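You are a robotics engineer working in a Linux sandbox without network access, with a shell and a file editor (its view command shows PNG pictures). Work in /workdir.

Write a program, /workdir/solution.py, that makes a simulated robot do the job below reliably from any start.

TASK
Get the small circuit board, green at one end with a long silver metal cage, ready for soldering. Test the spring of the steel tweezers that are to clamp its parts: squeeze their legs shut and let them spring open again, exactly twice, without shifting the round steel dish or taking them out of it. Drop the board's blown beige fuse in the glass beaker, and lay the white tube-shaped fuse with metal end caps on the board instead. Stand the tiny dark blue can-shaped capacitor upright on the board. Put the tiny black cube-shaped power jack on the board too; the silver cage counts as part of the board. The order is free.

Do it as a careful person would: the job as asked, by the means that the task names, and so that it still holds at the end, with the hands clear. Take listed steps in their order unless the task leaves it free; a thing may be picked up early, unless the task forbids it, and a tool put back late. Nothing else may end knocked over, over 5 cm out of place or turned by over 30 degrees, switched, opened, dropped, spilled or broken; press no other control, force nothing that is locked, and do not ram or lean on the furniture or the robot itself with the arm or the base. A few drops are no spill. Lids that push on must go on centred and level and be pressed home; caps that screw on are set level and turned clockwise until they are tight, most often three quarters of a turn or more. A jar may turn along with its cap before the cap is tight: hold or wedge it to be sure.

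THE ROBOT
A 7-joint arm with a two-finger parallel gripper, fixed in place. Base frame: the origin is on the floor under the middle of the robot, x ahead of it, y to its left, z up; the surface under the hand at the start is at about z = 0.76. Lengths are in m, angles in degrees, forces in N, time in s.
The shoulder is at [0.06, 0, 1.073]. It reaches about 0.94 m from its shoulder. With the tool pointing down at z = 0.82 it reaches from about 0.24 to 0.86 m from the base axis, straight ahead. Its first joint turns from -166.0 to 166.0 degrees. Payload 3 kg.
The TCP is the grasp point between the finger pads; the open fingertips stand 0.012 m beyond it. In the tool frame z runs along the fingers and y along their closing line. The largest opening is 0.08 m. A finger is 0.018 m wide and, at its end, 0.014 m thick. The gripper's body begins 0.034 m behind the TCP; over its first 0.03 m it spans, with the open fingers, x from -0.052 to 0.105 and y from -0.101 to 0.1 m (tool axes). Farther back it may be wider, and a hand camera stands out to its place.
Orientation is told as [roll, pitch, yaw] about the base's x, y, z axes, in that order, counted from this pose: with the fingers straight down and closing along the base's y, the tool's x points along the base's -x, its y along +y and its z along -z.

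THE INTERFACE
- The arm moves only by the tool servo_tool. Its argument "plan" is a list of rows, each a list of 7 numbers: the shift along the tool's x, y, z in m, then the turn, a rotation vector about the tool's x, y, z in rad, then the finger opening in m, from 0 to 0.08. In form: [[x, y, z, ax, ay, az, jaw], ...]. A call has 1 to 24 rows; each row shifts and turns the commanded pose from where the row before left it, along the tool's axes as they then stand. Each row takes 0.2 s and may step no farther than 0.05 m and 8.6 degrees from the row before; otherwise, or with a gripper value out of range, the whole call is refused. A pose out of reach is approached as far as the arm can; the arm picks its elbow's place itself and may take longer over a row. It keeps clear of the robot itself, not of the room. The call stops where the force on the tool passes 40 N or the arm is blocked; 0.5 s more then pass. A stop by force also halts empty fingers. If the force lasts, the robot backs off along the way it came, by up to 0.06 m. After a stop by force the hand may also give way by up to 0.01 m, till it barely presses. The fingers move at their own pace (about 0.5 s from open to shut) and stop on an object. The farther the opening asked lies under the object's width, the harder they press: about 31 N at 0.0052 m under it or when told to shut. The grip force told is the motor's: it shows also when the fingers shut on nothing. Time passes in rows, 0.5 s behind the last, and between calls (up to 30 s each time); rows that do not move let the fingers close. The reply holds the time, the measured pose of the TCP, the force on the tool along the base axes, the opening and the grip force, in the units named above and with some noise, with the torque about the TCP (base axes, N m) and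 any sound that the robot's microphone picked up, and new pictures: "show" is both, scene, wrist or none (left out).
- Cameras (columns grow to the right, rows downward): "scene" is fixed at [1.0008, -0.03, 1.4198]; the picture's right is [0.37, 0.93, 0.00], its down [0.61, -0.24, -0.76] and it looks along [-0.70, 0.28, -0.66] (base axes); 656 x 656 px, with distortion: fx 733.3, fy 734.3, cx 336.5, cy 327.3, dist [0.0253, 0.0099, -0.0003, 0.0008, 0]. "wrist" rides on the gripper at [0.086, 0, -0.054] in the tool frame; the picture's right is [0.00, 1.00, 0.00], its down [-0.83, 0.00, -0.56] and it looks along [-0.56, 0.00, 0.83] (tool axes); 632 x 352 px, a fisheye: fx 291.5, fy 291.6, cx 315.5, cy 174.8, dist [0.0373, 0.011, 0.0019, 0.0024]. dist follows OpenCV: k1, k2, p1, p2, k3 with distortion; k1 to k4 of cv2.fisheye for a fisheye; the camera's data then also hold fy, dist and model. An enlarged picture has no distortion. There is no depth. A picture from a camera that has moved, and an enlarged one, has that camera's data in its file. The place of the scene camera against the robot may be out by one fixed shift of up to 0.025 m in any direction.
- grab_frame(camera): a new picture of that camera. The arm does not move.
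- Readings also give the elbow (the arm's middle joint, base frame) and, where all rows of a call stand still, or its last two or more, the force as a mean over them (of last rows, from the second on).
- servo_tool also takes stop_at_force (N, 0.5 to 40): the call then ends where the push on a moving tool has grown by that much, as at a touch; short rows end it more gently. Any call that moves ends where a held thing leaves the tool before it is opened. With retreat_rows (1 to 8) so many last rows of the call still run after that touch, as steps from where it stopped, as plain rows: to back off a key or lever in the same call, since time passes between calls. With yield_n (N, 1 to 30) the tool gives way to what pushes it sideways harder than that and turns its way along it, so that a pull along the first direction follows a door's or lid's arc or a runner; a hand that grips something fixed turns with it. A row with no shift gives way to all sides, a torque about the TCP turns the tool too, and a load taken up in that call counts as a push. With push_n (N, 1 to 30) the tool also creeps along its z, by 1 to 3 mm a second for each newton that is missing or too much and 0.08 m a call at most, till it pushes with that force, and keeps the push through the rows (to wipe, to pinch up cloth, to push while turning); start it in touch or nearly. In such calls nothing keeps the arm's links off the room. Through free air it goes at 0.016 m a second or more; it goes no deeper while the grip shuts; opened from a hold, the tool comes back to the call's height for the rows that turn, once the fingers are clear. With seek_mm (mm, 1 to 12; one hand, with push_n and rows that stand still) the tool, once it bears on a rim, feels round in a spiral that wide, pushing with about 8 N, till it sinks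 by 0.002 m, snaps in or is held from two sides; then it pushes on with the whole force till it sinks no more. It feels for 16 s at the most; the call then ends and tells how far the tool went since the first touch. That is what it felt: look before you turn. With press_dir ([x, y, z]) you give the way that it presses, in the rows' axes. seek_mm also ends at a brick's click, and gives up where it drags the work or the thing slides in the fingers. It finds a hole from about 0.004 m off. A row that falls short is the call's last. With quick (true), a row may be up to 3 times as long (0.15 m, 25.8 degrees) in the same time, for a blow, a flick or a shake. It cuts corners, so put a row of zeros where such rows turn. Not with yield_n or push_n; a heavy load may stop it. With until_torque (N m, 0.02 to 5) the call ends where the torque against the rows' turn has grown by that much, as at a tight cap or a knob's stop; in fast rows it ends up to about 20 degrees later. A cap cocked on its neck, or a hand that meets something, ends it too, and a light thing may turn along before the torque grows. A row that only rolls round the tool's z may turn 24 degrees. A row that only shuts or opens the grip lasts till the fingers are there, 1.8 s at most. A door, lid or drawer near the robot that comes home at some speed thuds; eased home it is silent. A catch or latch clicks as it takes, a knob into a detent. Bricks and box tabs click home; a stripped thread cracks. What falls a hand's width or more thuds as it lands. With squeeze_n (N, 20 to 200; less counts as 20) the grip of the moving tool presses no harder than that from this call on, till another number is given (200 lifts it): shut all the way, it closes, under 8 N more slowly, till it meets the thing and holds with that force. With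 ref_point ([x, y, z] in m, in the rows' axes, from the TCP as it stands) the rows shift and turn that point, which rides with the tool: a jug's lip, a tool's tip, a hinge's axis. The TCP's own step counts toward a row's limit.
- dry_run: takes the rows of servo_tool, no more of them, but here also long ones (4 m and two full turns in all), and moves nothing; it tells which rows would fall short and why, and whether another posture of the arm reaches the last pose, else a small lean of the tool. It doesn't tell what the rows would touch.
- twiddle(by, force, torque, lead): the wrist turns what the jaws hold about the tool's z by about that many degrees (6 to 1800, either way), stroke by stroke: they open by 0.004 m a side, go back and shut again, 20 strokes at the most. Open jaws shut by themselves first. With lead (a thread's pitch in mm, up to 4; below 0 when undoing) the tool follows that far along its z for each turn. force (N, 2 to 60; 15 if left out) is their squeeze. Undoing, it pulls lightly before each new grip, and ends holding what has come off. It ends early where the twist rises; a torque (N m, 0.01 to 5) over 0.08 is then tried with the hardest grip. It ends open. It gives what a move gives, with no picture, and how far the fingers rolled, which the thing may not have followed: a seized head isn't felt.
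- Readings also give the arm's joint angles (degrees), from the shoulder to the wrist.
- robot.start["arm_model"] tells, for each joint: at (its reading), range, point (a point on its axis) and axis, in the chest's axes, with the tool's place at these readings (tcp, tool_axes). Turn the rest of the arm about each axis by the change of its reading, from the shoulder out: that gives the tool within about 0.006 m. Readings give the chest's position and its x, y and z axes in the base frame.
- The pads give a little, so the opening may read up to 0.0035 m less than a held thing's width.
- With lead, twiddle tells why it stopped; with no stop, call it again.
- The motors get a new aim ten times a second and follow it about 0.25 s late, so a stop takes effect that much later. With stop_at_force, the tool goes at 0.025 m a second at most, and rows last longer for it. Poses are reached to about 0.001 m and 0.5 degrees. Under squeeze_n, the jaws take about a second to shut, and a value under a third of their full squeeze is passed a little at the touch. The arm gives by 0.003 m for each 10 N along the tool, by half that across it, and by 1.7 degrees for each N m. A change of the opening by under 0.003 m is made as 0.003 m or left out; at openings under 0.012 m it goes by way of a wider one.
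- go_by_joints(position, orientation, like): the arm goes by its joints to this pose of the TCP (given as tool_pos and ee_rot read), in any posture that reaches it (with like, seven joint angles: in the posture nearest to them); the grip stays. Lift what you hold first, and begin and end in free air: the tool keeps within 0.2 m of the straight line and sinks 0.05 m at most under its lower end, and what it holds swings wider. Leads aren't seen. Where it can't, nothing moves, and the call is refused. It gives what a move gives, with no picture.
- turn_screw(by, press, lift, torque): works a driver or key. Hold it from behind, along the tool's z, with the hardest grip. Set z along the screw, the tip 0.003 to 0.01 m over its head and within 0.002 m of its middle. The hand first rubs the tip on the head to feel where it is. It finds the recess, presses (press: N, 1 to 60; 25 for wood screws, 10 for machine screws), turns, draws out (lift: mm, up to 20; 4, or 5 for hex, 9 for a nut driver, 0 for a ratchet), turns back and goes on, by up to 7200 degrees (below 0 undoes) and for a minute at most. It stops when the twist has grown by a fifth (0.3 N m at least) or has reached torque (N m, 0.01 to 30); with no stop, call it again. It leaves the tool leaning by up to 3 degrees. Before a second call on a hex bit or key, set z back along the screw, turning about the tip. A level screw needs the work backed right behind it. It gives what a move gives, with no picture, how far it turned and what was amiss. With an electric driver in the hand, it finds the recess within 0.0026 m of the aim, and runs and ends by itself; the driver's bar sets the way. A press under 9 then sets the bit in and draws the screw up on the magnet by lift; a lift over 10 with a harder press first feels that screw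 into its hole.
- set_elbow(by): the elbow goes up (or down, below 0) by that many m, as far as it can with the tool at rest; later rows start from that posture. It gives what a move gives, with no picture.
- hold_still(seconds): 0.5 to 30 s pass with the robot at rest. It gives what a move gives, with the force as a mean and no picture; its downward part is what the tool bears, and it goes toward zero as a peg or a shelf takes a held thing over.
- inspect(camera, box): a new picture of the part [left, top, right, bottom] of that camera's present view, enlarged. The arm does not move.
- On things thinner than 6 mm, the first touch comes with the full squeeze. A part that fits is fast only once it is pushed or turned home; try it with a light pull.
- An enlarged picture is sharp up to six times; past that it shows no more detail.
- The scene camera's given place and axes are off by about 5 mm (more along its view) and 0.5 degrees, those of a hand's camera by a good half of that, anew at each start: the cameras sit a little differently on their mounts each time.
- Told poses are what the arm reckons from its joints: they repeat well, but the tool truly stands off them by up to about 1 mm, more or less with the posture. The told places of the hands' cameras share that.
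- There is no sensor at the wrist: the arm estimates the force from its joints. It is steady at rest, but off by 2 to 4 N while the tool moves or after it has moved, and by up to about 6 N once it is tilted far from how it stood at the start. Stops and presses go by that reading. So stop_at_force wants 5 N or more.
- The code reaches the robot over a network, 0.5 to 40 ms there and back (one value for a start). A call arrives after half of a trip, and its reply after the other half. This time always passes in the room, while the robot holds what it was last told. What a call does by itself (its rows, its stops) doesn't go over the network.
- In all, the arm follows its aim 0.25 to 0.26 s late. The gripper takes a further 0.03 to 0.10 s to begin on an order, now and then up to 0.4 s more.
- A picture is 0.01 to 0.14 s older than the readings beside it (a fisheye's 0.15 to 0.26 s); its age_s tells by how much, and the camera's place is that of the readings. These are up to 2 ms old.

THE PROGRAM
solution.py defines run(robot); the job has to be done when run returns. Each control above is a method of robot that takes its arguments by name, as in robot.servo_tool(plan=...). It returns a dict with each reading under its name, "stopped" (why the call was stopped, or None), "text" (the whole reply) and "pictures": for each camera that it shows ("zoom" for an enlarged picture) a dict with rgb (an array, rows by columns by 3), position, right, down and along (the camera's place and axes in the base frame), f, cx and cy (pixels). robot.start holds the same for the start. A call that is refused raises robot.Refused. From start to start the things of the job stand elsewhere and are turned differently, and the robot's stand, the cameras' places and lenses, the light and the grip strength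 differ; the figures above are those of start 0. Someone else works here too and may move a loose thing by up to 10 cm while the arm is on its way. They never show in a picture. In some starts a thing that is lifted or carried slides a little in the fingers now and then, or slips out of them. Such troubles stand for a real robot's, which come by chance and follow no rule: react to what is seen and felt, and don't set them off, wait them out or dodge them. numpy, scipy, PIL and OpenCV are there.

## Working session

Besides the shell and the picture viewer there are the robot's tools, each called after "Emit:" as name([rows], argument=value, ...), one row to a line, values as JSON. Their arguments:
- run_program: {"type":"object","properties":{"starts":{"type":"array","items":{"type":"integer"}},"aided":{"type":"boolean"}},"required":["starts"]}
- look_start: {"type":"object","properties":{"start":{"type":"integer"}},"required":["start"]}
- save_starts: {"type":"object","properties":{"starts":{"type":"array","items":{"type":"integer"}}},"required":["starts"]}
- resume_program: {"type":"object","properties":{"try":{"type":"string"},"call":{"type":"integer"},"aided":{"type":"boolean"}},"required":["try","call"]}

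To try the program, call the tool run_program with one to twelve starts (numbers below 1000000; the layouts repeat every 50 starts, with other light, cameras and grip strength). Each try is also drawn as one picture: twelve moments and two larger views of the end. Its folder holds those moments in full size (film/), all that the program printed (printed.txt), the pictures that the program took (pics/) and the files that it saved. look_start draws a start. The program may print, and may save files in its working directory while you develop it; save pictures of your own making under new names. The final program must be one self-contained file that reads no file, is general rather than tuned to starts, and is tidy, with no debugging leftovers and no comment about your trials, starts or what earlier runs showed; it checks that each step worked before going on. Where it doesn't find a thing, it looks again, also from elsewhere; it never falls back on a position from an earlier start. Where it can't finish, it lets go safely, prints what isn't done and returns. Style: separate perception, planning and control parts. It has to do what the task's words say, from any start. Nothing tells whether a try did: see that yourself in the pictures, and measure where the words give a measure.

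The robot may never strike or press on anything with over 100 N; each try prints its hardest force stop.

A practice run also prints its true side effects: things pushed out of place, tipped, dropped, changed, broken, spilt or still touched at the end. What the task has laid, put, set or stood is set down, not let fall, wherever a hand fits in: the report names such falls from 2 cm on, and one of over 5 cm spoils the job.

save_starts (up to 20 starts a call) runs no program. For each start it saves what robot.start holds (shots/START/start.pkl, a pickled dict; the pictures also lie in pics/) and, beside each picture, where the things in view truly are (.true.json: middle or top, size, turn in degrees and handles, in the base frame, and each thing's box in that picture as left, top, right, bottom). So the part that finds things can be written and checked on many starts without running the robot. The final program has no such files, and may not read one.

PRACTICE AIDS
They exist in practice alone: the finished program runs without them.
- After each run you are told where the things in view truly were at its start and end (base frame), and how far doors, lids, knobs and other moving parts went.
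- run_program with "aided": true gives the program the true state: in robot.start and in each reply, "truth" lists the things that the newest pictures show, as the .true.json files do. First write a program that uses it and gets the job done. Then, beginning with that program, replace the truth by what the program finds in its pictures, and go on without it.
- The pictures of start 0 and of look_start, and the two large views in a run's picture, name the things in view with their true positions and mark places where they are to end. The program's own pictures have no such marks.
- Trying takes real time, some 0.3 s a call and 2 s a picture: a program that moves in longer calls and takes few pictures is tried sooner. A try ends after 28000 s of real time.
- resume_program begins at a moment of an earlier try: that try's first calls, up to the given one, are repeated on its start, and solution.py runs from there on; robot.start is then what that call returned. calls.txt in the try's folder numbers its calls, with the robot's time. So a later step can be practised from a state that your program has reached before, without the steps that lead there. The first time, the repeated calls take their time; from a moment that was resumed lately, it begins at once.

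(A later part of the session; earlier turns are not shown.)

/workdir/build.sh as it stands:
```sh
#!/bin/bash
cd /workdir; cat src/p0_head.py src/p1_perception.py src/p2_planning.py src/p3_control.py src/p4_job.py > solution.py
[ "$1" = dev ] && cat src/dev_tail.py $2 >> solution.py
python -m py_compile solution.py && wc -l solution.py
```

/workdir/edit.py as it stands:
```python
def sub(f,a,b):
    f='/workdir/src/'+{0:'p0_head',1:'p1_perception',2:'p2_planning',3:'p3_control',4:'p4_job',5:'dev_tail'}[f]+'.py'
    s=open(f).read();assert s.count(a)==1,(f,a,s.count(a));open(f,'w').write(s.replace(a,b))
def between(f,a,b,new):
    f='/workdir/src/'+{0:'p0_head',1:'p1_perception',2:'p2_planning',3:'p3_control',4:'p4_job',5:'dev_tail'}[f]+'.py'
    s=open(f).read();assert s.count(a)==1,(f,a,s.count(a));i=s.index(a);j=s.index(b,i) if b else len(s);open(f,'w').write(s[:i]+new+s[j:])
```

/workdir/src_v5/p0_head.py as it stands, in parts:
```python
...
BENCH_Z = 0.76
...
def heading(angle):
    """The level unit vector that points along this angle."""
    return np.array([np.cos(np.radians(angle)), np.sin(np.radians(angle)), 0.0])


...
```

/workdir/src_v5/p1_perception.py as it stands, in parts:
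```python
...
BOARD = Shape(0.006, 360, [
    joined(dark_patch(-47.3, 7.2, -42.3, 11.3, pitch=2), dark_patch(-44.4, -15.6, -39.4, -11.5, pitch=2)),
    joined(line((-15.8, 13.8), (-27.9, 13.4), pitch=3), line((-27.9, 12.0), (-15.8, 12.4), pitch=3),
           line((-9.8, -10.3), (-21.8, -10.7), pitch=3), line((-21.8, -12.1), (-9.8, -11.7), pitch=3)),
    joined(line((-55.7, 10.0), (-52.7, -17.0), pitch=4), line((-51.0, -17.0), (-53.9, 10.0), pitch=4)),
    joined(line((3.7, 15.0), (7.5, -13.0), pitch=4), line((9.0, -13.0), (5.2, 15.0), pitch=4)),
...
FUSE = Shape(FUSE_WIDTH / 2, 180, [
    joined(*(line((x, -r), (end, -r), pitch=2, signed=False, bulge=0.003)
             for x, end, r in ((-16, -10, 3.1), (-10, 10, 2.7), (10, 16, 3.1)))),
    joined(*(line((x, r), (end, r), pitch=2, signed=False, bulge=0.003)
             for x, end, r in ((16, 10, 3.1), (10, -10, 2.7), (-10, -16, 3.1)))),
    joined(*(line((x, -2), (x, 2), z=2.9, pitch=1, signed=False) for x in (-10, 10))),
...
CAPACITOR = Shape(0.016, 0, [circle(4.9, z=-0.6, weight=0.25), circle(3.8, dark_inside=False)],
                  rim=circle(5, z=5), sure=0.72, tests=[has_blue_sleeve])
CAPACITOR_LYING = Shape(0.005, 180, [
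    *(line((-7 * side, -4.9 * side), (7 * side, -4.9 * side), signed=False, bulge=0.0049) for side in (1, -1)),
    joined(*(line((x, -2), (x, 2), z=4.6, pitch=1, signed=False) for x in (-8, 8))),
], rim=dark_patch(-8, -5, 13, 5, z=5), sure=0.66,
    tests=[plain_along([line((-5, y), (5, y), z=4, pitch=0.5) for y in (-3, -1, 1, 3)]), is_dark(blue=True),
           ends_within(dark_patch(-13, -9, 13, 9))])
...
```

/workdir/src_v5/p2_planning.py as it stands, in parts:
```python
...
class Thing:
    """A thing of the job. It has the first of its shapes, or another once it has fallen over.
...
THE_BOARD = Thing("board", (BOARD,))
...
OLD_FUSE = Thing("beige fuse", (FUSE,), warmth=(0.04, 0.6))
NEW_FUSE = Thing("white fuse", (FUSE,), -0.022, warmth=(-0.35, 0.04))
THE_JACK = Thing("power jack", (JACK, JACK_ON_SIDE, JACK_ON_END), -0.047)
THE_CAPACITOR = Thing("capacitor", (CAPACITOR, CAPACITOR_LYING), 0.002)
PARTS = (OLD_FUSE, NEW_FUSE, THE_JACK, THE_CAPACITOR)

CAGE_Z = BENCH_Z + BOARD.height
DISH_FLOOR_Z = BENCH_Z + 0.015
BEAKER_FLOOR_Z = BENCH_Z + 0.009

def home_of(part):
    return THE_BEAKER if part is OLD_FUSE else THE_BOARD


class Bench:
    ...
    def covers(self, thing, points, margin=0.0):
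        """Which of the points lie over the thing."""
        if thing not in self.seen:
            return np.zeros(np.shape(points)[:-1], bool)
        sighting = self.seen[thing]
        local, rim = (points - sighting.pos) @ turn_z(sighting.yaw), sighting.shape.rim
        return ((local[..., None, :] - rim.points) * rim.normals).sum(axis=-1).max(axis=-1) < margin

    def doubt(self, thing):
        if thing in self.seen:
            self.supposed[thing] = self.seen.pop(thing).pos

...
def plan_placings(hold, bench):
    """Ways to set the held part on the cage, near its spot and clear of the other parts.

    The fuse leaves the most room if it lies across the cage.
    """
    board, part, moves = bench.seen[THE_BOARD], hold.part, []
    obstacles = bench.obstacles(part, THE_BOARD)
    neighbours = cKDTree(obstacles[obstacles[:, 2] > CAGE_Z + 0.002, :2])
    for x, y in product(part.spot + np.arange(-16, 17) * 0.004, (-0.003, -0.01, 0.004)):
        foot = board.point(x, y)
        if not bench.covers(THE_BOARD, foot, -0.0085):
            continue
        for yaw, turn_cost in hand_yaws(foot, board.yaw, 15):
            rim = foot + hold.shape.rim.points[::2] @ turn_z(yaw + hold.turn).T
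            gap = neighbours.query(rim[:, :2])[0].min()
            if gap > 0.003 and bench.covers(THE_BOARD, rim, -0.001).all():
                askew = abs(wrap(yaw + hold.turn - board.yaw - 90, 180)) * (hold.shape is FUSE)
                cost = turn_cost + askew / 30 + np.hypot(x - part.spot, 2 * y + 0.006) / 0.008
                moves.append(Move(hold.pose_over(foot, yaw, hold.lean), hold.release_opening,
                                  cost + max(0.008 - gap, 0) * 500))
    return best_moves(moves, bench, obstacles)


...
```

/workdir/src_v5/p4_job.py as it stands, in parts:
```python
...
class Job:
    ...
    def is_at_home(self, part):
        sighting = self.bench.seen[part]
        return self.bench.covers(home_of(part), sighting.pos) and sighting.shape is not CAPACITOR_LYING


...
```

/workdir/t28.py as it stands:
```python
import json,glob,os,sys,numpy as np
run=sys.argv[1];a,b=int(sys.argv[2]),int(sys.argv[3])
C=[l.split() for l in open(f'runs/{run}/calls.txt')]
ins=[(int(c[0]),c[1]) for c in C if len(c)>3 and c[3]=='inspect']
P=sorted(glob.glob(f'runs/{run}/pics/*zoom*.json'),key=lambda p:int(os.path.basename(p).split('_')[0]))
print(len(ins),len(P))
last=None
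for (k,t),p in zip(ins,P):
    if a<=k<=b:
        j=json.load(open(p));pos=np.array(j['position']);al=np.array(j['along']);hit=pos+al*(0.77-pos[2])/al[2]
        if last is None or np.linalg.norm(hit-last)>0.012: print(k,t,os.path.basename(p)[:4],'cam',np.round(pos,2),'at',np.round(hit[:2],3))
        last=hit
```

```bash
cd /workdir; python - <<'E'
from edit import sub
sub(2,'NEW_FUSE = Thing("white fuse", (FUSE,), -0.022,','NEW_FUSE = Thing("white fuse", (FUSE,), -0.026,')
sub(2,'(CAPACITOR, CAPACITOR_LYING), 0.002)','(CAPACITOR, CAPACITOR_LYING), -0.004)')
sub(2,'''CAGE_Z = BENCH_Z + BOARD.height
''','''CAGE_Z = BENCH_Z + BOARD.height
CAGE_SEAMS = (-0.051, 0.005)
''')
sub(2,'''    def doubt(self, thing):
''','''    def is_on_level_cage(self, point, margin=0.0):
        """Whether the point lies between the cage's two dark seams. Beyond them its top slopes away."""
        board = self.seen[THE_BOARD]
        return CAGE_SEAMS[0] + margin < (point - board.pos) @ heading(board.yaw) < CAGE_SEAMS[1] - margin

    def doubt(self, thing):
''')
sub(2,'''    The fuse leaves the most room if it lies across the cage.
''','''    The fuse leaves the most room if it lies across the cage. Only the jack may stand on a slope.
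''')
sub(2,'''        if not bench.covers(THE_BOARD, foot, -0.0085):
            continue
''','''        if not bench.covers(THE_BOARD, foot, -0.0085) or not (part is THE_JACK or bench.is_on_level_cage(foot, 0.0045)):
            continue
''')
sub(4,'''        sighting = self.bench.seen[part]
        return self.bench.covers(home_of(part), sighting.pos) and sighting.shape is not CAPACITOR_LYING
''','''        bench, sighting = self.bench, self.bench.seen[part]
        if not bench.covers(home_of(part), sighting.pos):
            return False
        return part is not THE_CAPACITOR or (sighting.shape is CAPACITOR and bench.is_on_level_cage(sighting.pos))
''')
E
./build.sh dev; awk 'length>120' src/p*.py
```

```text
1784 solution.py
```

Emit:
run_program(starts=[417,423,331,412,334,49])

```text
start 417: the program ran to its end; ended at 708 s after 326 calls; force stops 0; side effects: none; picture: runs/039_start417/film.png
truly, at the start (base frame, m): tweezers leg middle [0.513, 0.186, 0.778], turned to -0.0 degrees (shut 0.0, open 5.0); beige ceramic fuse middle [0.301, 0.435, 0.769], turned -45.0 degrees; small glass beaker middle [0.271, 0.329, 0.788], turned -150.0 degrees; blue capacitor middle [0.655, 0.373, 0.77], turned -125.0 degrees; card slot board middle [0.315, 0.421, 0.763], turned -45.0 degrees; white ceramic fuse middle [0.564, 0.39, 0.763], turned -12.0 degrees; spare power jack middle [0.348, 0.112, 0.765], turned 118.0 degrees; steel tweezers middle [0.519, 0.188, 0.778], turned -47.0 degrees; steel parts dish middle [0.527, 0.18, 0.781], turned -45.0 degrees; power resistor middle [0.576, 0.329, 0.765], turned -35.0 degrees; grey penlight cell middle [0.407, 0.499, 0.767], turned 49.0 degrees; supply volts knob middle [0.691, 0.401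, 0.826], turned to 0.0 degrees (shut 0.0, open 270.0); blue penlight cell middle [0.357, 0.548, 0.767], turned 35.0 degrees; soldering iron cord middle [0.528, 0.528, 0.766]; supply power switch middle [0.679, 0.408, 0.784], turned to -0.0 degrees (shut 0.0, open 40.0); supply current limit knob middle [0.731, 0.362, 0.826], turned to 0.0 degrees (shut 0.0, open 270.0)
truly, at the end (base frame, m): tweezers leg middle [0.514, 0.186, 0.778], turned to -0.0 degrees (shut 0.0, open 5.0); beige ceramic fuse middle [0.27, 0.329, 0.772], turned -136.0 degrees; small glass beaker middle [0.271, 0.329, 0.788], turned -150.0 degrees; blue capacitor middle [0.308, 0.423, 0.776], turned -173.0 degrees; card slot board middle [0.315, 0.421, 0.763], turned -45.0 degrees; white ceramic fuse middle [0.293, 0.437, 0.769], turned 45.0 degrees; spare power jack middle [0.275, 0.45, 0.771], turned -149.0 degrees; grey penlight cell middle [0.407, 0.499, 0.767], turned 49.0 degrees; blue penlight cell middle [0.357, 0.548, 0.767], turned 35.0 degrees; coin cell middle [0.286, 0.562, 0.762], turned -45.0 degrees; steel tweezers middle [0.519, 0.188, 0.778], turned -48.0 degrees; power resistor middle [0.576, 0.329, 0.765], turned -35.0 degrees; steel parts dish middle [0.527, 0.181, 0.781], turned -46.0 degrees; spare processor chip middle [0.301, 0.612, 0.762], turned -39.0 degrees
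truly, parts that move: tweezers leg turns from 0 (shut) to 5 (open) degrees: -0 at the start, -0 to 5.3 on the way, -0 at the end; supply volts knob turns from 0 (shut) to 270 (open) degrees: 0 at the start, 0 to 0 on the way, 0 at the end; supply power switch turns from 0 (shut) to 40 (open) degrees: -0 at the start, -0 to -0 on the way, -0 at the end; supply current limit knob turns from 0 (shut) to 270 (open) degrees: 0 at the start, 0 to 0 on the way, 0 at the end; multimeter dial turns from 0 (shut) to 144 (open) degrees: 0 at the start, 0 to 0 on the way, 0 at the end; brush slider slides from 0 (shut) to 19 (open) mm: 0 at the start, 0 to 0 on the way, 0 at the end; solder station heat knob turns from 0 (shut) to 180 (open) degrees: 0 at the start, 0 to 0 on the way, 0 at the end
Lost sight of the capacitor; looking again.
The board is ready for soldering.

start 423: the program ran to its end; ended at 2200 s after 1135 calls; force stops 0; side effects: none; picture: runs/039_start423/film.png
truly, at the start (base frame, m): tweezers leg middle [0.591, 0.179, 0.778], turned to -0.0 degrees (shut 0.0, open 5.0); beige ceramic fuse middle [0.378, 0.428, 0.769], turned -45.0 degrees; small glass beaker middle [0.326, 0.508, 0.788], turned -168.0 degrees; blue capacitor middle [0.719, 0.401, 0.77], turned -170.0 degrees; card slot board middle [0.392, 0.414, 0.763], turned -45.0 degrees; white ceramic fuse middle [0.699, 0.222, 0.763], turned -21.0 degrees; spare power jack middle [0.344, 0.388, 0.765], turned 43.0 degrees; coin cell middle [0.364, 0.555, 0.762], turned -45.0 degrees; blue penlight cell middle [0.435, 0.541, 0.767], turned 35.0 degrees; grey penlight cell middle [0.484, 0.492, 0.767], turned 49.0 degrees; spare processor chip middle [0.378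, 0.605, 0.762], turned -39.0 degrees
truly, at the end (base frame, m): tweezers leg middle [0.591, 0.179, 0.778], turned to -0.0 degrees (shut 0.0, open 5.0); beige ceramic fuse middle [0.33, 0.507, 0.772], turned -117.0 degrees; small glass beaker middle [0.326, 0.508, 0.788], turned -168.0 degrees; blue capacitor middle [0.387, 0.408, 0.776], turned 177.0 degrees; card slot board middle [0.392, 0.414, 0.763], turned -45.0 degrees; white ceramic fuse middle [0.689, 0.221, 0.763], turned 20.0 degrees; spare power jack middle [0.365, 0.436, 0.771], turned 75.0 degrees; steel tweezers middle [0.597, 0.182, 0.778], turned -48.0 degrees; steel parts dish middle [0.605, 0.174, 0.781], turned -46.0 degrees; power resistor middle [0.654, 0.322, 0.765], turned -35.0 degrees
truly, parts that move: tweezers leg turns from 0 (shut) to 5 (open) degrees: -0 at the start, -0 to 5.3 on the way, -0 at the end; solder station heat knob turns from 0 (shut) to 180 (open) degrees: 0 at the start, 0 to 0 on the way, 0 at the end; supply volts knob turns from 0 (shut) to 270 (open) degrees: 0 at the start, 0 to 0 on the way, 0 at the end; supply current limit knob turns from 0 (shut) to 270 (open) degrees: 0 at the start, 0 to 0 on the way, 0 at the end; supply power switch turns from 0 (shut) to 40 (open) degrees: -0 at the start, -0 to -0 on the way, -0 at the end; top left parts cabinet drawer slides from 0 (shut) to 125 (open) mm: 0 at the start, 0 to 0 on the way, 0 at the end; middle left parts cabinet drawer slides from 0 (shut) to 125 (open) mm: 0 at the start, 0 to 0 on the way, 0 at the end; multimeter dial turns from 0 (shut) to 144 (open) degrees: 0 at the start, 0 to 0 on the way, 0 at the end
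Trouble in move_part: stopped in row 5: the held thing left the tool; the commanded pose is now the measured one
Lost sight of the white fuse; looking again.
Lost sight of the white fuse; looking again.
Trouble in move_part: the white fuse is nowhere to be seen
Lost sight of the capacitor; looking again.
Lost sight of the white fuse; looking again.
Trouble in move_part: the jaws did not close on the white fuse
Lost sight of the white fuse; looking again.
Trouble in move_part: the jaws did not close on the white fuse
Lost sight of the white fuse; looking again.
Trouble in move_part: the hand met something on its way to the white fuse
Trouble in move_part: the jaws did not close on the white fuse
Trouble in move_part: the white fuse is nowhere to be seen
The board is ready for soldering.

start 331: the program ran to its end; ended at 725 s after 340 calls; force stops 0; side effects: none; picture: runs/039_start331/film.png
truly, at the start (base frame, m): tweezers leg middle [0.66, 0.039, 0.778], turned to -0.0 degrees (shut 0.0, open 5.0); beige ceramic fuse middle [0.447, 0.288, 0.769], turned -45.0 degrees; small glass beaker middle [0.417, 0.218, 0.788], turned 46.0 degrees; blue capacitor middle [0.518, 0.357, 0.77], turned 45.0 degrees; card slot board middle [0.461, 0.274, 0.763], turned -45.0 degrees; white ceramic fuse middle [0.64, 0.384, 0.763], turned 120.0 degrees; spare power jack middle [0.395, 0.043, 0.765], turned 173.0 degrees; steel tweezers middle [0.666, 0.042, 0.778], turned -47.0 degrees; steel parts dish middle [0.673, 0.034, 0.781], turned -45.0 degrees; power resistor middle [0.723, 0.182, 0.765], turned -35.0 degrees; grey penlight cell middle [0.553, 0.352, 0.767], turned 49.0 degrees; blue penlight cell middle [0.504, 0.402, 0.767], turned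 35.0 degrees; supply current limit knob middle [0.766, 0.327, 0.826], turned to 0.0 degrees (shut 0.0, open 270.0); supply volts knob middle [0.727, 0.366, 0.826], turned to 0.0 degrees (shut 0.0, open 270.0)
truly, at the end (base frame, m): tweezers leg middle [0.66, 0.04, 0.778], turned to -0.0 degrees (shut 0.0, open 5.0); beige ceramic fuse middle [0.416, 0.216, 0.772], turned -151.0 degrees; small glass beaker middle [0.417, 0.218, 0.788], turned 46.0 degrees; blue capacitor middle [0.455, 0.276, 0.776], turned -105.0 degrees; card slot board middle [0.461, 0.274, 0.763], turned -45.0 degrees; white ceramic fuse middle [0.432, 0.3, 0.769], turned -150.0 degrees; spare power jack middle [0.426, 0.315, 0.771], turned -60.0 degrees; steel tweezers middle [0.666, 0.042, 0.778], turned -49.0 degrees; steel parts dish middle [0.674, 0.034, 0.781], turned -46.0 degrees
truly, parts that move: tweezers leg turns from 0 (shut) to 5 (open) degrees: -0 at the start, -0 to 5.3 on the way, -0 at the end; supply current limit knob turns from 0 (shut) to 270 (open) degrees: 0 at the start, 0 to 0 on the way, 0 at the end; supply volts knob turns from 0 (shut) to 270 (open) degrees: 0 at the start, 0 to 0 on the way, 0 at the end; solder station heat knob turns from 0 (shut) to 180 (open) degrees: 0 at the start, 0 to 0 on the way, 0 at the end; supply power switch turns from 0 (shut) to 40 (open) degrees: -0 at the start, -0 to -0 on the way, -0 at the end
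Lost sight of the white fuse; looking again.
The board is ready for soldering.

start 412: the program ran to its end; ended at 719 s after 332 calls; force stops 0; side effects: none; picture: runs/039_start412/film.png
truly, at the start (base frame, m): tweezers leg middle [0.662, 0.108, 0.778], turned to -0.0 degrees (shut 0.0, open 5.0); beige ceramic fuse middle [0.449, 0.357, 0.769], turned -45.0 degrees; small glass beaker middle [0.283, 0.416, 0.788], turned 73.0 degrees; blue capacitor middle [0.688, 0.421, 0.77], turned -168.0 degrees; card slot board middle [0.463, 0.343, 0.763], turned -45.0 degrees; white ceramic fuse middle [0.781, 0.359, 0.763], turned 148.0 degrees; spare power jack middle [0.526, 0.243, 0.765], turned 81.0 degrees; steel tweezers middle [0.668, 0.11, 0.778], turned -47.0 degrees; steel parts dish middle [0.675, 0.103, 0.781], turned -45.0 degrees
truly, at the end (base frame, m): tweezers leg middle [0.662, 0.108, 0.778], turned to -0.0 degrees (shut 0.0, open 5.0); beige ceramic fuse middle [0.283, 0.416, 0.772], turned -120.0 degrees; small glass beaker middle [0.283, 0.416, 0.788], turned 73.0 degrees; blue capacitor middle [0.456, 0.345, 0.776], turned 113.0 degrees; card slot board middle [0.463, 0.343, 0.763], turned -45.0 degrees; white ceramic fuse middle [0.442, 0.359, 0.769], turned -138.0 degrees; spare power jack middle [0.427, 0.374, 0.771], turned 60.0 degrees; coin cell middle [0.435, 0.484, 0.762], turned -45.0 degrees; blue penlight cell middle [0.506, 0.47, 0.767], turned 35.0 degrees; grey penlight cell middle [0.555, 0.421, 0.767], turned 49.0 degrees; spare processor chip middle [0.449, 0.534, 0.762], turned -39.0 degrees
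truly, parts that move: tweezers leg turns from 0 (shut) to 5 (open) degrees: -0 at the start, -0 to 5.3 on the way, -0 at the end; multimeter dial turns from 0 (shut) to 144 (open) degrees: 0 at the start, 0 to 0 on the way, 0 at the end; brush slider slides from 0 (shut) to 19 (open) mm: 0 at the start, 0 to 0 on the way, 0 at the end; solder station heat knob turns from 0 (shut) to 180 (open) degrees: 0 at the start, 0 to 0 on the way, 0 at the end; supply volts knob turns from 0 (shut) to 270 (open) degrees: 0 at the start, 0 to 0 on the way, 0 at the end; supply current limit knob turns from 0 (shut) to 270 (open) degrees: 0 at the start, 0 to 0 on the way, 0 at the end; supply power switch turns from 0 (shut) to 40 (open) degrees: -0 at the start, -0 to -0 on the way, -0 at the end; top left parts cabinet drawer slides from 0 (shut) to 125 (open) mm: 0 at the start, 0 to 0 on the way, 0 at the end
Lost sight of the capacitor; looking again.
The board is ready for soldering.

start 334: the program ran to its end; ended at 672 s after 316 calls; force stops 0; side effects: none; picture: runs/039_start334/film.png
truly, at the start (base frame, m): tweezers leg middle [0.484, 0.215, 0.778], turned to -0.0 degrees (shut 0.0, open 5.0); beige ceramic fuse middle [0.272, 0.464, 0.769], turned -45.0 degrees; small glass beaker middle [0.286, 0.316, 0.788], turned 134.0 degrees; blue capacitor middle [0.598, 0.322, 0.77], turned -36.0 degrees; card slot board middle [0.286, 0.45, 0.763], turned -45.0 degrees; white ceramic fuse middle [0.399, 0.426, 0.763], turned -28.0 degrees; spare power jack middle [0.438, 0.289, 0.765], turned 161.0 degrees; coin cell middle [0.257, 0.591, 0.762], turned -45.0 degrees; blue penlight cell middle [0.328, 0.577, 0.767], turned 35.0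 degrees; black test lead middle [0.025, 0.674, 0.767]; grey penlight cell middle [0.378, 0.528, 0.767], turned 49.0 degrees; spare processor chip middle [0.272, 0.641, 0.762], turned -39.0 degrees; red test lead plug middle [-0.059, 0.683, 0.794], turned -46.0 degrees; black test probe middle [0.203, 0.71, 0.765], turned -136.0 degrees; black test lead plug middle [-0.072, 0.697, 0.794], turned -46.0 degrees
truly, at the end (base frame, m): tweezers leg middle [0.484, 0.215, 0.778], turned to -0.0 degrees (shut 0.0, open 5.0); beige ceramic fuse middle [0.287, 0.317, 0.772], turned -135.0 degrees; small glass beaker middle [0.286, 0.316, 0.788], turned 134.0 degrees; blue capacitor middle [0.28, 0.451, 0.776], turned 54.0 degrees; card slot board middle [0.286, 0.45, 0.763], turned -45.0 degrees; white ceramic fuse middle [0.265, 0.467, 0.769], turned 45.0 degrees; spare power jack middle [0.254, 0.485, 0.771], turned -60.0 degrees; steel tweezers middle [0.49, 0.217, 0.778], turned -48.0 degrees; steel parts dish middle [0.498, 0.209, 0.781], turned -46.0 degrees; power resistor middle [0.547, 0.358, 0.765], turned -35.0 degrees; supply volts knob middle [0.656, 0.437, 0.826], turned to 0.0 degrees (shut 0.0, open 270.0); supply current limit knob middle [0.696, 0.397, 0.826], turned to 0.0 degrees (shut 0.0, open 270.0)
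truly, parts that move: tweezers leg turns from 0 (shut) to 5 (open) degrees: -0 at the start, -0 to 5.3 on the way, -0 at the end; supply volts knob turns from 0 (shut) to 270 (open) degrees: 0 at the start, 0 to 0 on the way, 0 at the end; supply power switch turns from 0 (shut) to 40 (open) degrees: -0 at the start, -0 to -0 on the way, -0 at the end; supply current limit knob turns from 0 (shut) to 270 (open) degrees: 0 at the start, 0 to 0 on the way, 0 at the end; solder station heat knob turns from 0 (shut) to 180 (open) degrees: 0 at the start, 0 to 0 on the way, 0 at the end; top left parts cabinet drawer slides from 0 (shut) to 125 (open) mm: 0 at the start, 0 to 0 on the way, 0 at the end
The board is ready for soldering.

start 49: the program ran to its end; ended at 642 s after 307 calls; force stops 0; side effects: none; picture: runs/039_start49/film.png
truly, at the start (base frame, m): tweezers leg middle [0.678, 0.092, 0.778], turned to -0.0 degrees (shut 0.0, open 5.0); beige ceramic fuse middle [0.465, 0.342, 0.769], turned -45.0 degrees; small glass beaker middle [0.311, 0.369, 0.788], turned -91.0 degrees; blue capacitor middle [0.661, 0.194, 0.77], turned 179.0 degrees; card slot board middle [0.479, 0.327, 0.763], turned -45.0 degrees; white ceramic fuse middle [0.769, 0.318, 0.763], turned -134.0 degrees; spare power jack middle [0.379, 0.206, 0.765], turned -32.0 degrees; coin cell middle [0.45, 0.469, 0.762], turned -45.0 degrees; blue penlight cell middle [0.521, 0.455, 0.767], turned 35.0 degrees; spare processor chip middle [0.465, 0.518, 0.762], turned -39.0 degrees; grey penlight cell middle [0.571, 0.405, 0.767], turned 49.0 degrees
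truly, at the end (base frame, m): tweezers leg middle [0.677, 0.092, 0.778], turned to -0.0 degrees (shut 0.0, open 5.0); beige ceramic fuse middle [0.315, 0.364, 0.772], turned 46.0 degrees; small glass beaker middle [0.311, 0.369, 0.788], turned -91.0 degrees; blue capacitor middle [0.472, 0.329, 0.776], turned -153.0 degrees; card slot board middle [0.479, 0.327, 0.763], turned -45.0 degrees; white ceramic fuse middle [0.458, 0.344, 0.769], turned -135.0 degrees; spare power jack middle [0.443, 0.358, 0.771], turned 30.0 degrees; coin cell middle [0.45, 0.469, 0.762], turned -45.0 degrees; grey penlight cell middle [0.571, 0.405, 0.767], turned 49.0 degrees; blue penlight cell middle [0.521, 0.455, 0.767], turned 35.0 degrees; spare processor chip middle [0.465, 0.518, 0.762], turned -39.0 degrees
truly, parts that move: tweezers leg turns from 0 (shut) to 5 (open) degrees: -0 at the start, -0 to 5.3 on the way, -0 at the end; multimeter dial turns from 0 (shut) to 144 (open) degrees: 0 at the start, 0 to 0 on the way, 0 at the end; solder station heat knob turns from 0 (shut) to 180 (open) degrees: 0 at the start, 0 to 0 on the way, 0 at the end; supply volts knob turns from 0 (shut) to 270 (open) degrees: 0 at the start, 0 to 0 on the way, 0 at the end; supply current limit knob turns from 0 (shut) to 270 (open) degrees: 0 at the start, 0 to 0 on the way, 0 at the end; supply power switch turns from 0 (shut) to 40 (open) degrees: -0 at the start, -0 to -0 on the way, -0 at the end; top left parts cabinet drawer slides from 0 (shut) to 125 (open) mm: 0 at the start, 0 to 0 on the way, 0 at the end
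The board is ready for soldering.
```

```bash
cd /workdir; cat lg.sh; grep -v "follow\|set_jaws\|recognise white fuse S.* sc 0.[0-4]" runs/039_start423/log.txt | cut -c1-200 | awk 'NR>18' | head -120
```

```text
grep -v "^   follow\|^   refollow\|set_jaws 0.0[1-9]" runs/$1/log.txt | sed -E 's/stopped in (row [0-9]+): the force on the tool (changed|passed)[^[]*/\1 \2 /; s/, M\(.*//; s/ \[\., \.\]//' | awk -v a=$2 -v b=$3 '{if($1+0>0)n=$1+0; if(n>=a&&n<=b)print}' | cut -c1-${4:-170}
136 lower_onto P([0.3775 0.4286 0.779 ] 135 0) -> -0.0001
138 pick_up beige fuse -> None
139 choose beaker . -> M([0.3262 0.508  0.832 ] yaw 60 lean 0 open 0.0163 cost 0.01 )
145 approach beaker . -> M([0.3262 0.5089 0.832 ] yaw 60 lean 0 open 0.0163 cost 0.01 )
146 lower_onto P([0.3262 0.5089 0.832 ] 60 0) -> 0.0008
   recognise beige fuse S([0.3291 0.5072 0.7722] yaw 63.6 sc 0.89)
153 is_in_place beige fuse -> True
153 hints white fuse [., .] -> [[0.698  0.2225 0.7632], [0.4966 0.5044 0.7632]]
166 scan white fuse [0.698  0.2225 0.7632] 0 -> S([0.6981 0.2227 0.7632] yaw 159.3 sc 0.84)
167 choose white fuse . -> M([0.6981 0.2227 0.7743] yaw 14 lean -10 open 0.0367 cost 3.57 90)
173 approach white fuse . -> M([0.6987 0.2234 0.7743] yaw 14 lean -10 open 0.0367 cost 3.57 90)
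174 lower_onto P([0.6987 0.2234 0.7743] 14 -10) -> 0.0000
176 servo_tool !! stopped in row 5: the held thing left the tool; the commanded pose is now the measured one [0.7065, 0.2259, 0.8281] 0.0 []
176 pick_up RAISED Setback('stopped in row 5: the held thing left the tool; the commanded pose is now the measured one') 
178 recover -> None
183 scan white fuse [0.7065 0.2259 0.8281] 0 -> None
187 hints white fuse [., .] -> [[0.75   0.4242 0.7632]]
   recognise white fuse S([0.3981 0.4065 0.7692] yaw 53.6 sc 0.54)
   recognise white fuse S([0.3982 0.4068 0.7692] yaw 53.6 sc 0.55)
199 scan white fuse [0.3878 0.4178 0.766 ] 0 -> None
   recognise white fuse S([0.3442 0.4468 0.7692] yaw 52.8 sc 0.50)
211 scan white fuse [0.363  0.4425 0.766 ] 0 -> None
230 hints white fuse [., .] -> [[0.6578 0.3153 0.7632], [0.4957 0.5023 0.7632]]
236 scan white fuse [0.6578 0.3153 0.7632] 0 -> None
241 scan white fuse [0.4957 0.5023 0.7632] 0 -> None
253 scan white fuse [0.3441 0.4481 0.7632] 0 -> None
298 hints white fuse [., .] -> [[0.3435 0.4498 0.7632], [0.4    0.4084 0.7632]]
   recognise white fuse S([0.3465 0.4477 0.7692] yaw 51.1 sc 0.58)
   recognise white fuse S([0.3464 0.4481 0.7692] yaw 50.7 sc 0.57)
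310 scan white fuse [0.3435 0.4498 0.7632] 80 -> None
   recognise white fuse S([0.3995 0.4092 0.7632] yaw 53.3 sc 0.61)
   recognise white fuse S([0.3995 0.4091 0.7632] yaw 53.3 sc 0.61)
322 scan white fuse [0.4    0.4084 0.7632] 80 -> S([0.3995 0.4091 0.7632] yaw 53.3 sc 0.61)
323 choose white fuse . -> M([0.3995 0.4091 0.773 ] yaw 143 lean 0 open 0.0460 cost 3.49 0)
   recognise white fuse S([0.398  0.4067 0.7692] yaw 53.6 sc 0.60)
   recognise white fuse S([0.3982 0.4069 0.7692] yaw 53.4 sc 0.60)
341 scan white fuse [0.399  0.4099 0.7632] 0 -> S([0.3982 0.4069 0.7692] yaw 53.4 sc 0.60)
342 choose white fuse . -> M([0.3982 0.4069 0.779 ] yaw 143 lean 0 open 0.0460 cost 3.49 0)
   recognise white fuse S([0.398  0.4065 0.7692] yaw 53.5 sc 0.56)
   recognise white fuse S([0.3982 0.4067 0.7692] yaw 53.5 sc 0.57)
358 scan white fuse [0.3982 0.4069 0.7692] 0 -> None
362 hints white fuse [., .] -> [[0.4002 0.4084 0.7632], [0.4907 0.5024 0.7632]]
367 scan white fuse [0.4907 0.5024 0.7632] 0 -> None
   recognise white fuse S([0.3448 0.4307 0.7692] yaw 138.7 sc 0.51)
379 scan white fuse [0.3446 0.4495 0.7632] 0 -> None
384 scan white fuse [0.4237 0.3808 0.7632] 0 -> None
   recognise white fuse S([0.3978 0.4065 0.7692] yaw 53.5 sc 0.54)
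   recognise white fuse S([0.3981 0.4068 0.7692] yaw 53.5 sc 0.59)
396 scan white fuse [0.3878 0.4178 0.766 ] 0 -> None
   recognise white fuse S([0.3437 0.4473 0.7692] yaw 49.9 sc 0.50)
   recognise white fuse S([0.344  0.4474 0.7692] yaw 50.3 sc 0.51)
408 scan white fuse [0.363  0.4425 0.766 ] 0 -> None
427 hints white fuse [., .] -> [[0.496  0.5026 0.7632], [0.3998 0.4074 0.7632]]
433 scan white fuse [0.3376 0.5146 0.7632] 0 -> None
   recognise white fuse S([0.6845 0.4976 0.7632] yaw 134.8 sc 0.53)
   recognise white fuse S([0.7005 0.4767 0.7632] yaw 134.9 sc 0.52)
445 scan white fuse [0.6813 0.4933 0.7632] 0 -> None
450 scan white fuse [0.5193 0.145  0.7632] 0 -> None
480 rest -> None
496 hints white fuse [., .] -> [[0.657  0.3269 0.7632], [0.3443 0.4504 0.7632]]
502 scan white fuse [0.657  0.3269 0.7632] 80 -> None
   recognise white fuse S([0.3463 0.4476 0.7692] yaw 51.7 sc 0.58)
   recognise white fuse S([0.3465 0.4478 0.7692] yaw 52.1 sc 0.57)
514 scan white fuse [0.3443 0.4504 0.7632] 80 -> None
   recognise white fuse S([0.4894 0.4997 0.7632] yaw 51.7 sc 0.50)
   recognise white fuse S([0.4896 0.4995 0.7632] yaw 50.4 sc 0.50)
526 scan white fuse [0.4892 0.5022 0.7632] 80 -> None
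532 scan white fuse [0.657  0.3269 0.7632] -70 -> None
   recognise white fuse S([0.3433 0.45   0.7692] yaw 49.8 sc 0.51)
   recognise white fuse S([0.3435 0.4501 0.7692] yaw 49.5 sc 0.50)
544 scan white fuse [0.3443 0.4504 0.7632] -70 -> None
549 scan white fuse [0.4892 0.5022 0.7632] -70 -> None
554 scan white fuse [0.657  0.3269 0.7632] 0 -> None
559 scan white fuse [0.3655 0.6125 0.7632] 0 -> None
564 scan white fuse [0.6882 0.2206 0.7632] 0 -> None
564 approach RAISED NotFound('the white fuse is nowhere to be seen') 
564 pick_up RAISED NotFound('the white fuse is nowhere to be seen') 
564 recover -> None
564 hints power jack [., .] -> [[0.3443 0.3883 0.771 ], [0.364  0.6001 0.771 ]]
576 scan power jack [0.3443 0.3883 0.771 ] 0 -> S([0.3439 0.3884 0.771 ] yaw 43.1 sc 0.99)
577 choose power jack . -> M([0.3439 0.3884 0.775 ] yaw 43 lean 0 open 0.0282 cost 0.23 90)
583 approach power jack . -> M([0.3446 0.3893 0.775 ] yaw 43 lean 0 open 0.0282 cost 0.23 90)
584 lower_onto P([0.3446 0.3893 0.775 ] 43 0) -> -0.0003
586 pick_up power jack -> None
587 choose board . -> M([0.3644 0.4368 0.7807] yaw 75 lean 0 open 0.0240 cost 2.23 )
593 approach board . -> M([0.3644 0.4376 0.7807] yaw 75 lean 0 open 0.0240 cost 2.23 )
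594 servo_tool !! stopped in row 14: the force on the tool changed by as much as was asked; the commanded pose now lies on the row's line, as far along as the tool got [0.365, 0.4371, 0.7802] 0.0134 [
594 lower_onto P([0.3644 0.4376 0.7777] 75 0) -> 0.0025
   recognise power jack S([0.365  0.4361 0.777 ] yaw 75.2 sc 0.99)
602 is_in_place power jack -> True
602 hints capacitor [., .] -> [[0.7192 0.4015 0.776 ], [0.602  0.6727 0.776 ]]
614 scan capacitor [0.7192 0.4015 0.776 ] 0 -> S([0.7189 0.4019 0.776 ] yaw -0.0 sc 0.90)
615 choose capacitor . -> M([0.7189 0.4019 0.7807] yaw 95 lean 32 open 0.0240 cost 6.12 0)
632 scan capacitor [0.7189 0.4019 0.776 ] 0 -> S([0.7188 0.4018 0.776 ] yaw -0.0 sc 0.91)
633 choose capacitor . -> M([0.7188 0.4018 0.7807] yaw 95 lean 32 open 0.0240 cost 6.08 0)
640 approach capacitor . -> M([0.7188 0.4018 0.7807] yaw 95 lean 32 open 0.0240 cost 6.08 0)
641 lower_onto P([0.7188 0.4018 0.7807] 95 32) -> 0.0000
643 pick_up capacitor -> None
644 choose board . -> M([0.3863 0.4157 0.7867] yaw 105 lean 32 open 0.0200 cost 0.29 )
650 approach board . -> M([0.3862 0.416  0.7867] yaw 105 lean 32 open 0.0200 cost 0.29 )
651 servo_tool !! stopped in row 13: the force on the tool changed by as much as was asked; the commanded pose now lies on the row's line, as far along as the tool got [0.3859, 0.416, 0.7873] 0.009 []
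651 lower_onto P([0.3862 0.416  0.7837] 105 32) -> 0.0036
   recognise capacitor S([0.3859 0.4169 0.782 ] yaw -0.0 sc 0.92)
659 is_in_place capacitor -> True
664 rest -> None
673 scan beaker [0.3262 0.5089 0.815 ] 0 -> S([0.3262 0.5081 0.815 ] yaw -0.0 sc 0.90)
685 scan board [0.3911 0.4153 0.766 ] 0 -> S([0.3911 0.4144 0.766 ] yaw 315.1 sc 0.99)
   recognise beige fuse S([0.3292 0.5073 0.7722] yaw 63.6 sc 0.87)
689 is_in_place beige fuse -> True
693 is_in_place white fuse -> False
   recognise power jack S([0.3648 0.4361 0.777 ] yaw 75.3 sc 0.99)
697 is_in_place power jack -> True
   recognise capacitor S([0.3857 0.4167 0.782 ] yaw -0.0 sc 0.92)
701 is_in_place capacitor -> True
   recognise white fuse S([0.398  0.4065 0.7692] yaw 53.6 sc 0.57)
   recognise white fuse S([0.3983 0.4068 0.7692] yaw 53.6 sc 0.60)
713 scan white fuse [0.3982 0.4069 0.7692] 0 -> S([0.3983 0.4068 0.7692] yaw 53.6 sc 0.60)
714 choose white fuse . -> M([0.3983 0.4068 0.779 ] yaw 144 lean 0 open 0.0460 cost 3.49 0)
   recognise white fuse S([0.3979 0.4066 0.7692] yaw 53.6 sc 0.62)
   recognise white fuse S([0.3981 0.4067 0.7692] yaw 53.6 sc 0.62)
```

View /workdir/runs/039_start423/film.png

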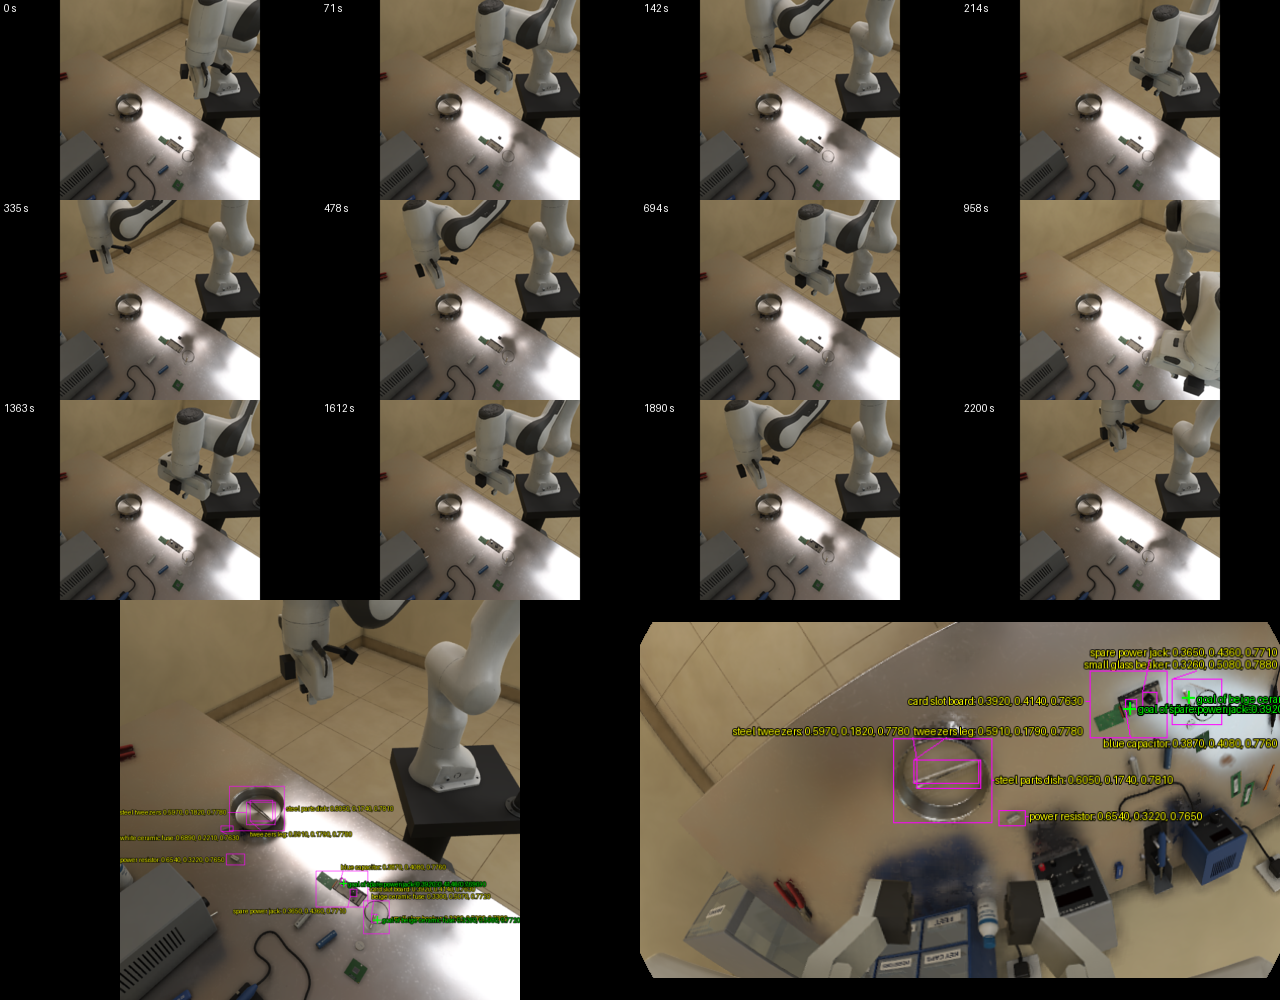

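```bash
cd /workdir; python t28.py 039_start423 178 190; python t28.py 039_start423 310 324;  python t28.py 039_start423 559 565; tail -12 runs/039_start423/log.txt | cut -c1-160; for r in 417 412 423; do echo == $r; grep -A9 "choose capacitor" runs/039_start$r/log.txt | cut -c1-130 | head -24; done; sed -n 400,412p src/p1_perception.py
```

```text
404 404
180 378.3 206_ cam [0.58 0.19 1.12] at [0.808 0.259]
183 380.5 209_ cam [0.54 0.19 1.12] at [0.765 0.267]
185 385.0 211_ cam [0.61 0.19 1.17] at [0.867 0.278]
187 387.3 213_ cam [0.55 0.18 1.09] at [0.761 0.242]
189 394.4 215_ cam [0.3  0.32 1.12] at [0.464 0.497]
404 404
312 635.3 346_ cam [0.48 0.29 1.16] at [0.332 0.507]
315 637.5 349_ cam [0.49 0.25 1.16] at [0.336 0.461]
318 642.4 352_ cam [0.44 0.28 1.16] at [0.287 0.499]
321 644.8 355_ cam [0.51 0.33 1.16] at [0.36  0.544]
404 404
559 1078.8 603_ cam [0.26 0.47 1.12] at [0.382 0.681]
561 1085.9 605_ cam [0.56 0.18 1.12] at [0.789 0.254]
564 1088.1 608_ cam [0.52 0.19 1.12] at [0.745 0.261]
1093 recover -> None
1106 scan beaker [0.3262 0.5081 0.815 ] 0 -> S([0.3262 0.508  0.815 ] yaw -0.0 sc 0.90)
1118 scan board [0.3911 0.4144 0.766 ] 0 -> S([0.3911 0.4144 0.766 ] yaw 315.1 sc 0.98)
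   recognise beige fuse S([0.3293 0.5072 0.7722] yaw 63.7 sc 0.88)
1122 is_in_place beige fuse -> True
   recognise white fuse S([0.3996 0.409  0.7632] yaw 53.5 sc 0.60)
1126 is_in_place white fuse -> True
   recognise power jack S([0.365 0.436 0.777] yaw 75.2 sc 0.99)
1130 is_in_place power jack -> True
   recognise capacitor S([0.3865 0.4084 0.782 ] yaw -0.0 sc 0.89)
1134 is_in_place capacitor -> True
real 2848 cpu 850 calls 1135
== 417
240 choose capacitor . -> M([0.6545 0.3734 0.7805] yaw 50 lean 26 open 0.0240 cost 3.04 0)
241 set_jaws 0.0240 -> 0.0241
   follow S([0.6553 0.3742 0.776 ] yaw -0.0 sc 0.35) d [0.8 0.8]
   refollow S([0.6538 0.3753 0.776 ] yaw 0.0 sc 0.36) d [-0.7  1.9]
256 scan capacitor [0.6545 0.3734 0.776 ] 0 -> S([0.6545 0.3736 0.776 ] yaw 0.0 sc 0.95)
257 choose capacitor . -> M([0.6545 0.3736 0.7807] yaw 5 lean 32 open 0.0240 cost 3.30 0)
258 set_jaws 0.0240 -> 0.0241
   follow S([0.6558 0.3739 0.776 ] yaw 0.0 sc 0.72) d [1.3 0.4]
   refollow S([0.6558 0.3739 0.776 ] yaw 0.0 sc 0.72) d [1.3 0.4]
   follow S([0.6572 0.374  0.776 ] yaw 0.0 sc 0.51) d [1.5 0.1]
   refollow S([0.6572 0.374  0.776 ] yaw 0.0 sc 0.51) d [1.5 0.1]
263 approach capacitor . -> M([0.6558 0.3739 0.7807] yaw 5 lean 32 open 0.0240 cost 3.30 0)
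264 lower_onto P([0.6558 0.3739 0.7807] 5 32) -> -0.0002
265 set_jaws 0.0000 -> 0.0088
266 pick_up capacitor -> None
== 412
248 choose capacitor . -> M([0.688  0.4216 0.7807] yaw 35 lean 32 open 0.0240 cost 4.13 0)
249 set_jaws 0.0240 -> 0.0244
   follow S([0.6888 0.4218 0.776 ] yaw 0.0 sc 0.13) d [0.8 0.2]
   refollow S([0.6896 0.4212 0.776 ] yaw 0.0 sc 0.20) d [ 1.5 -0.4]
264 scan capacitor [0.688  0.4216 0.776 ] 0 -> S([0.688  0.4217 0.776 ] yaw 0.0 sc 0.94)
265 choose capacitor . -> M([0.688  0.4217 0.7807] yaw 35 lean 32 open 0.0240 cost 4.14 0)
266 set_jaws 0.0240 -> 0.0244
   follow S([0.6888 0.4221 0.776 ] yaw 0.0 sc 0.15) d [0.8 0.4]
   refollow S([0.6888 0.4221 0.776 ] yaw 0.0 sc 0.15) d [0.8 0.4]
   follow S([0.6875 0.4212 0.776 ] yaw 0.0 sc 0.25) d [-0.5 -0.5]
   refollow S([0.6908 0.4225 0.776 ] yaw 0.0 sc 0.30) d [2.8 0.8]
271 approach capacitor . -> M([0.688  0.4217 0.7807] yaw 35 lean 32 open 0.0240 cost 4.14 0)
272 lower_onto P([0.688  0.4217 0.7807] 35 32) -> 0.0005
273 set_jaws 0.0000 -> 0.0088
274 pick_up capacitor -> None
== 423
615 choose capacitor . -> M([0.7189 0.4019 0.7807] yaw 95 lean 32 open 0.0240 cost 6.12 0)
616 set_jaws 0.0240 -> 0.0244
   follow S([0.7188 0.4014 0.776 ] yaw -0.0 sc 0.10) d [-0.1 -0.4]
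   refollow S([0.7186 0.4039 0.776 ] yaw -0.0 sc 0.49) d [-0.3  2.1]
632 scan capacitor [0.7189 0.4019 0.776 ] 0 -> S([0.7188 0.4018 0.776 ] yaw -0.0 sc 0.91)
633 choose capacitor . -> M([0.7188 0.4018 0.7807] yaw 95 lean 32 open 0.0240 cost 6.08 0)
634 set_jaws 0.0240 -> 0.0244
   follow S([0.7187 0.4015 0.776 ] yaw -0.0 sc 0.11) d [-0.1 -0.2]
   refollow S([0.7186 0.404  0.776 ] yaw -0.0 sc 0.57) d [-0.3  2.3]
   follow S([0.7188 0.4016 0.776 ] yaw -0.0 sc 0.10) d [-0.1 -0.2]
   refollow S([0.7186 0.4048 0.776 ] yaw -0.0 sc 0.36) d [-0.3  3. ]
640 approach capacitor . -> M([0.7188 0.4018 0.7807] yaw 95 lean 32 open 0.0240 cost 6.08 0)
641 lower_onto P([0.7188 0.4018 0.7807] 95 32) -> 0.0000
642 set_jaws 0.0000 -> 0.0086
643 pick_up capacitor -> None
        return replace(sighting, score=0.0)
    return replace(sighting, pos=np.average([fit.pos for fit in fits], axis=0, weights=weights ** 4),
                   yaw=np.average([fit.yaw for fit in fits], weights=weights ** 4),
                   score=float(np.sort(weights)[-3:].mean()))


def calibrate(board, views, finger_views):
    """How the camera truly sits on the hand, from views of the board and of the fingertips.

    Each view of the fingertips comes with their true place. Gives None if the views do not agree.
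    """
    units = np.array([0.001] * 3 + [0.002] * 3)
    mount = np.zeros(6)
```

```bash
cd /workdir; python - <<'E'
import cv2,numpy as np,glob,os
def z(run,i): return cv2.resize(cv2.imread(f'/workdir/runs/{run}/pics/{i}_zoom.png'),(400,400),interpolation=cv2.INTER_AREA)
t=[z('039_start423',i) for i in (206,211,213,346)]
import json
def at(run,call):
    C=[l.split() for l in open(f'runs/{run}/calls.txt')]
    ins=[int(c[0]) for c in C if len(c)>3 and c[3]=='inspect']
    P=sorted(glob.glob(f'runs/{run}/pics/*zoom*.png'),key=lambda p:int(os.path.basename(p).split('_')[0]))
    p=[p for k,p in zip(ins,P) if k>=call][0];print(p)
    return cv2.resize(cv2.imread(p),(400,400),interpolation=cv2.INTER_AREA)
t+=[at('039_start417',242),at('039_start412',250),at('039_start423',617),at('039_start423',1124)]
cv2.imwrite('/workdir/v/a.png',np.vstack([np.hstack(t[:4]),np.hstack(t[4:])]))
E
```

```text
runs/039_start417/pics/274_zoom.png
runs/039_start412/pics/283_zoom.png
runs/039_start423/pics/665_zoom.png
runs/039_start423/pics/1180_zoom.png
```

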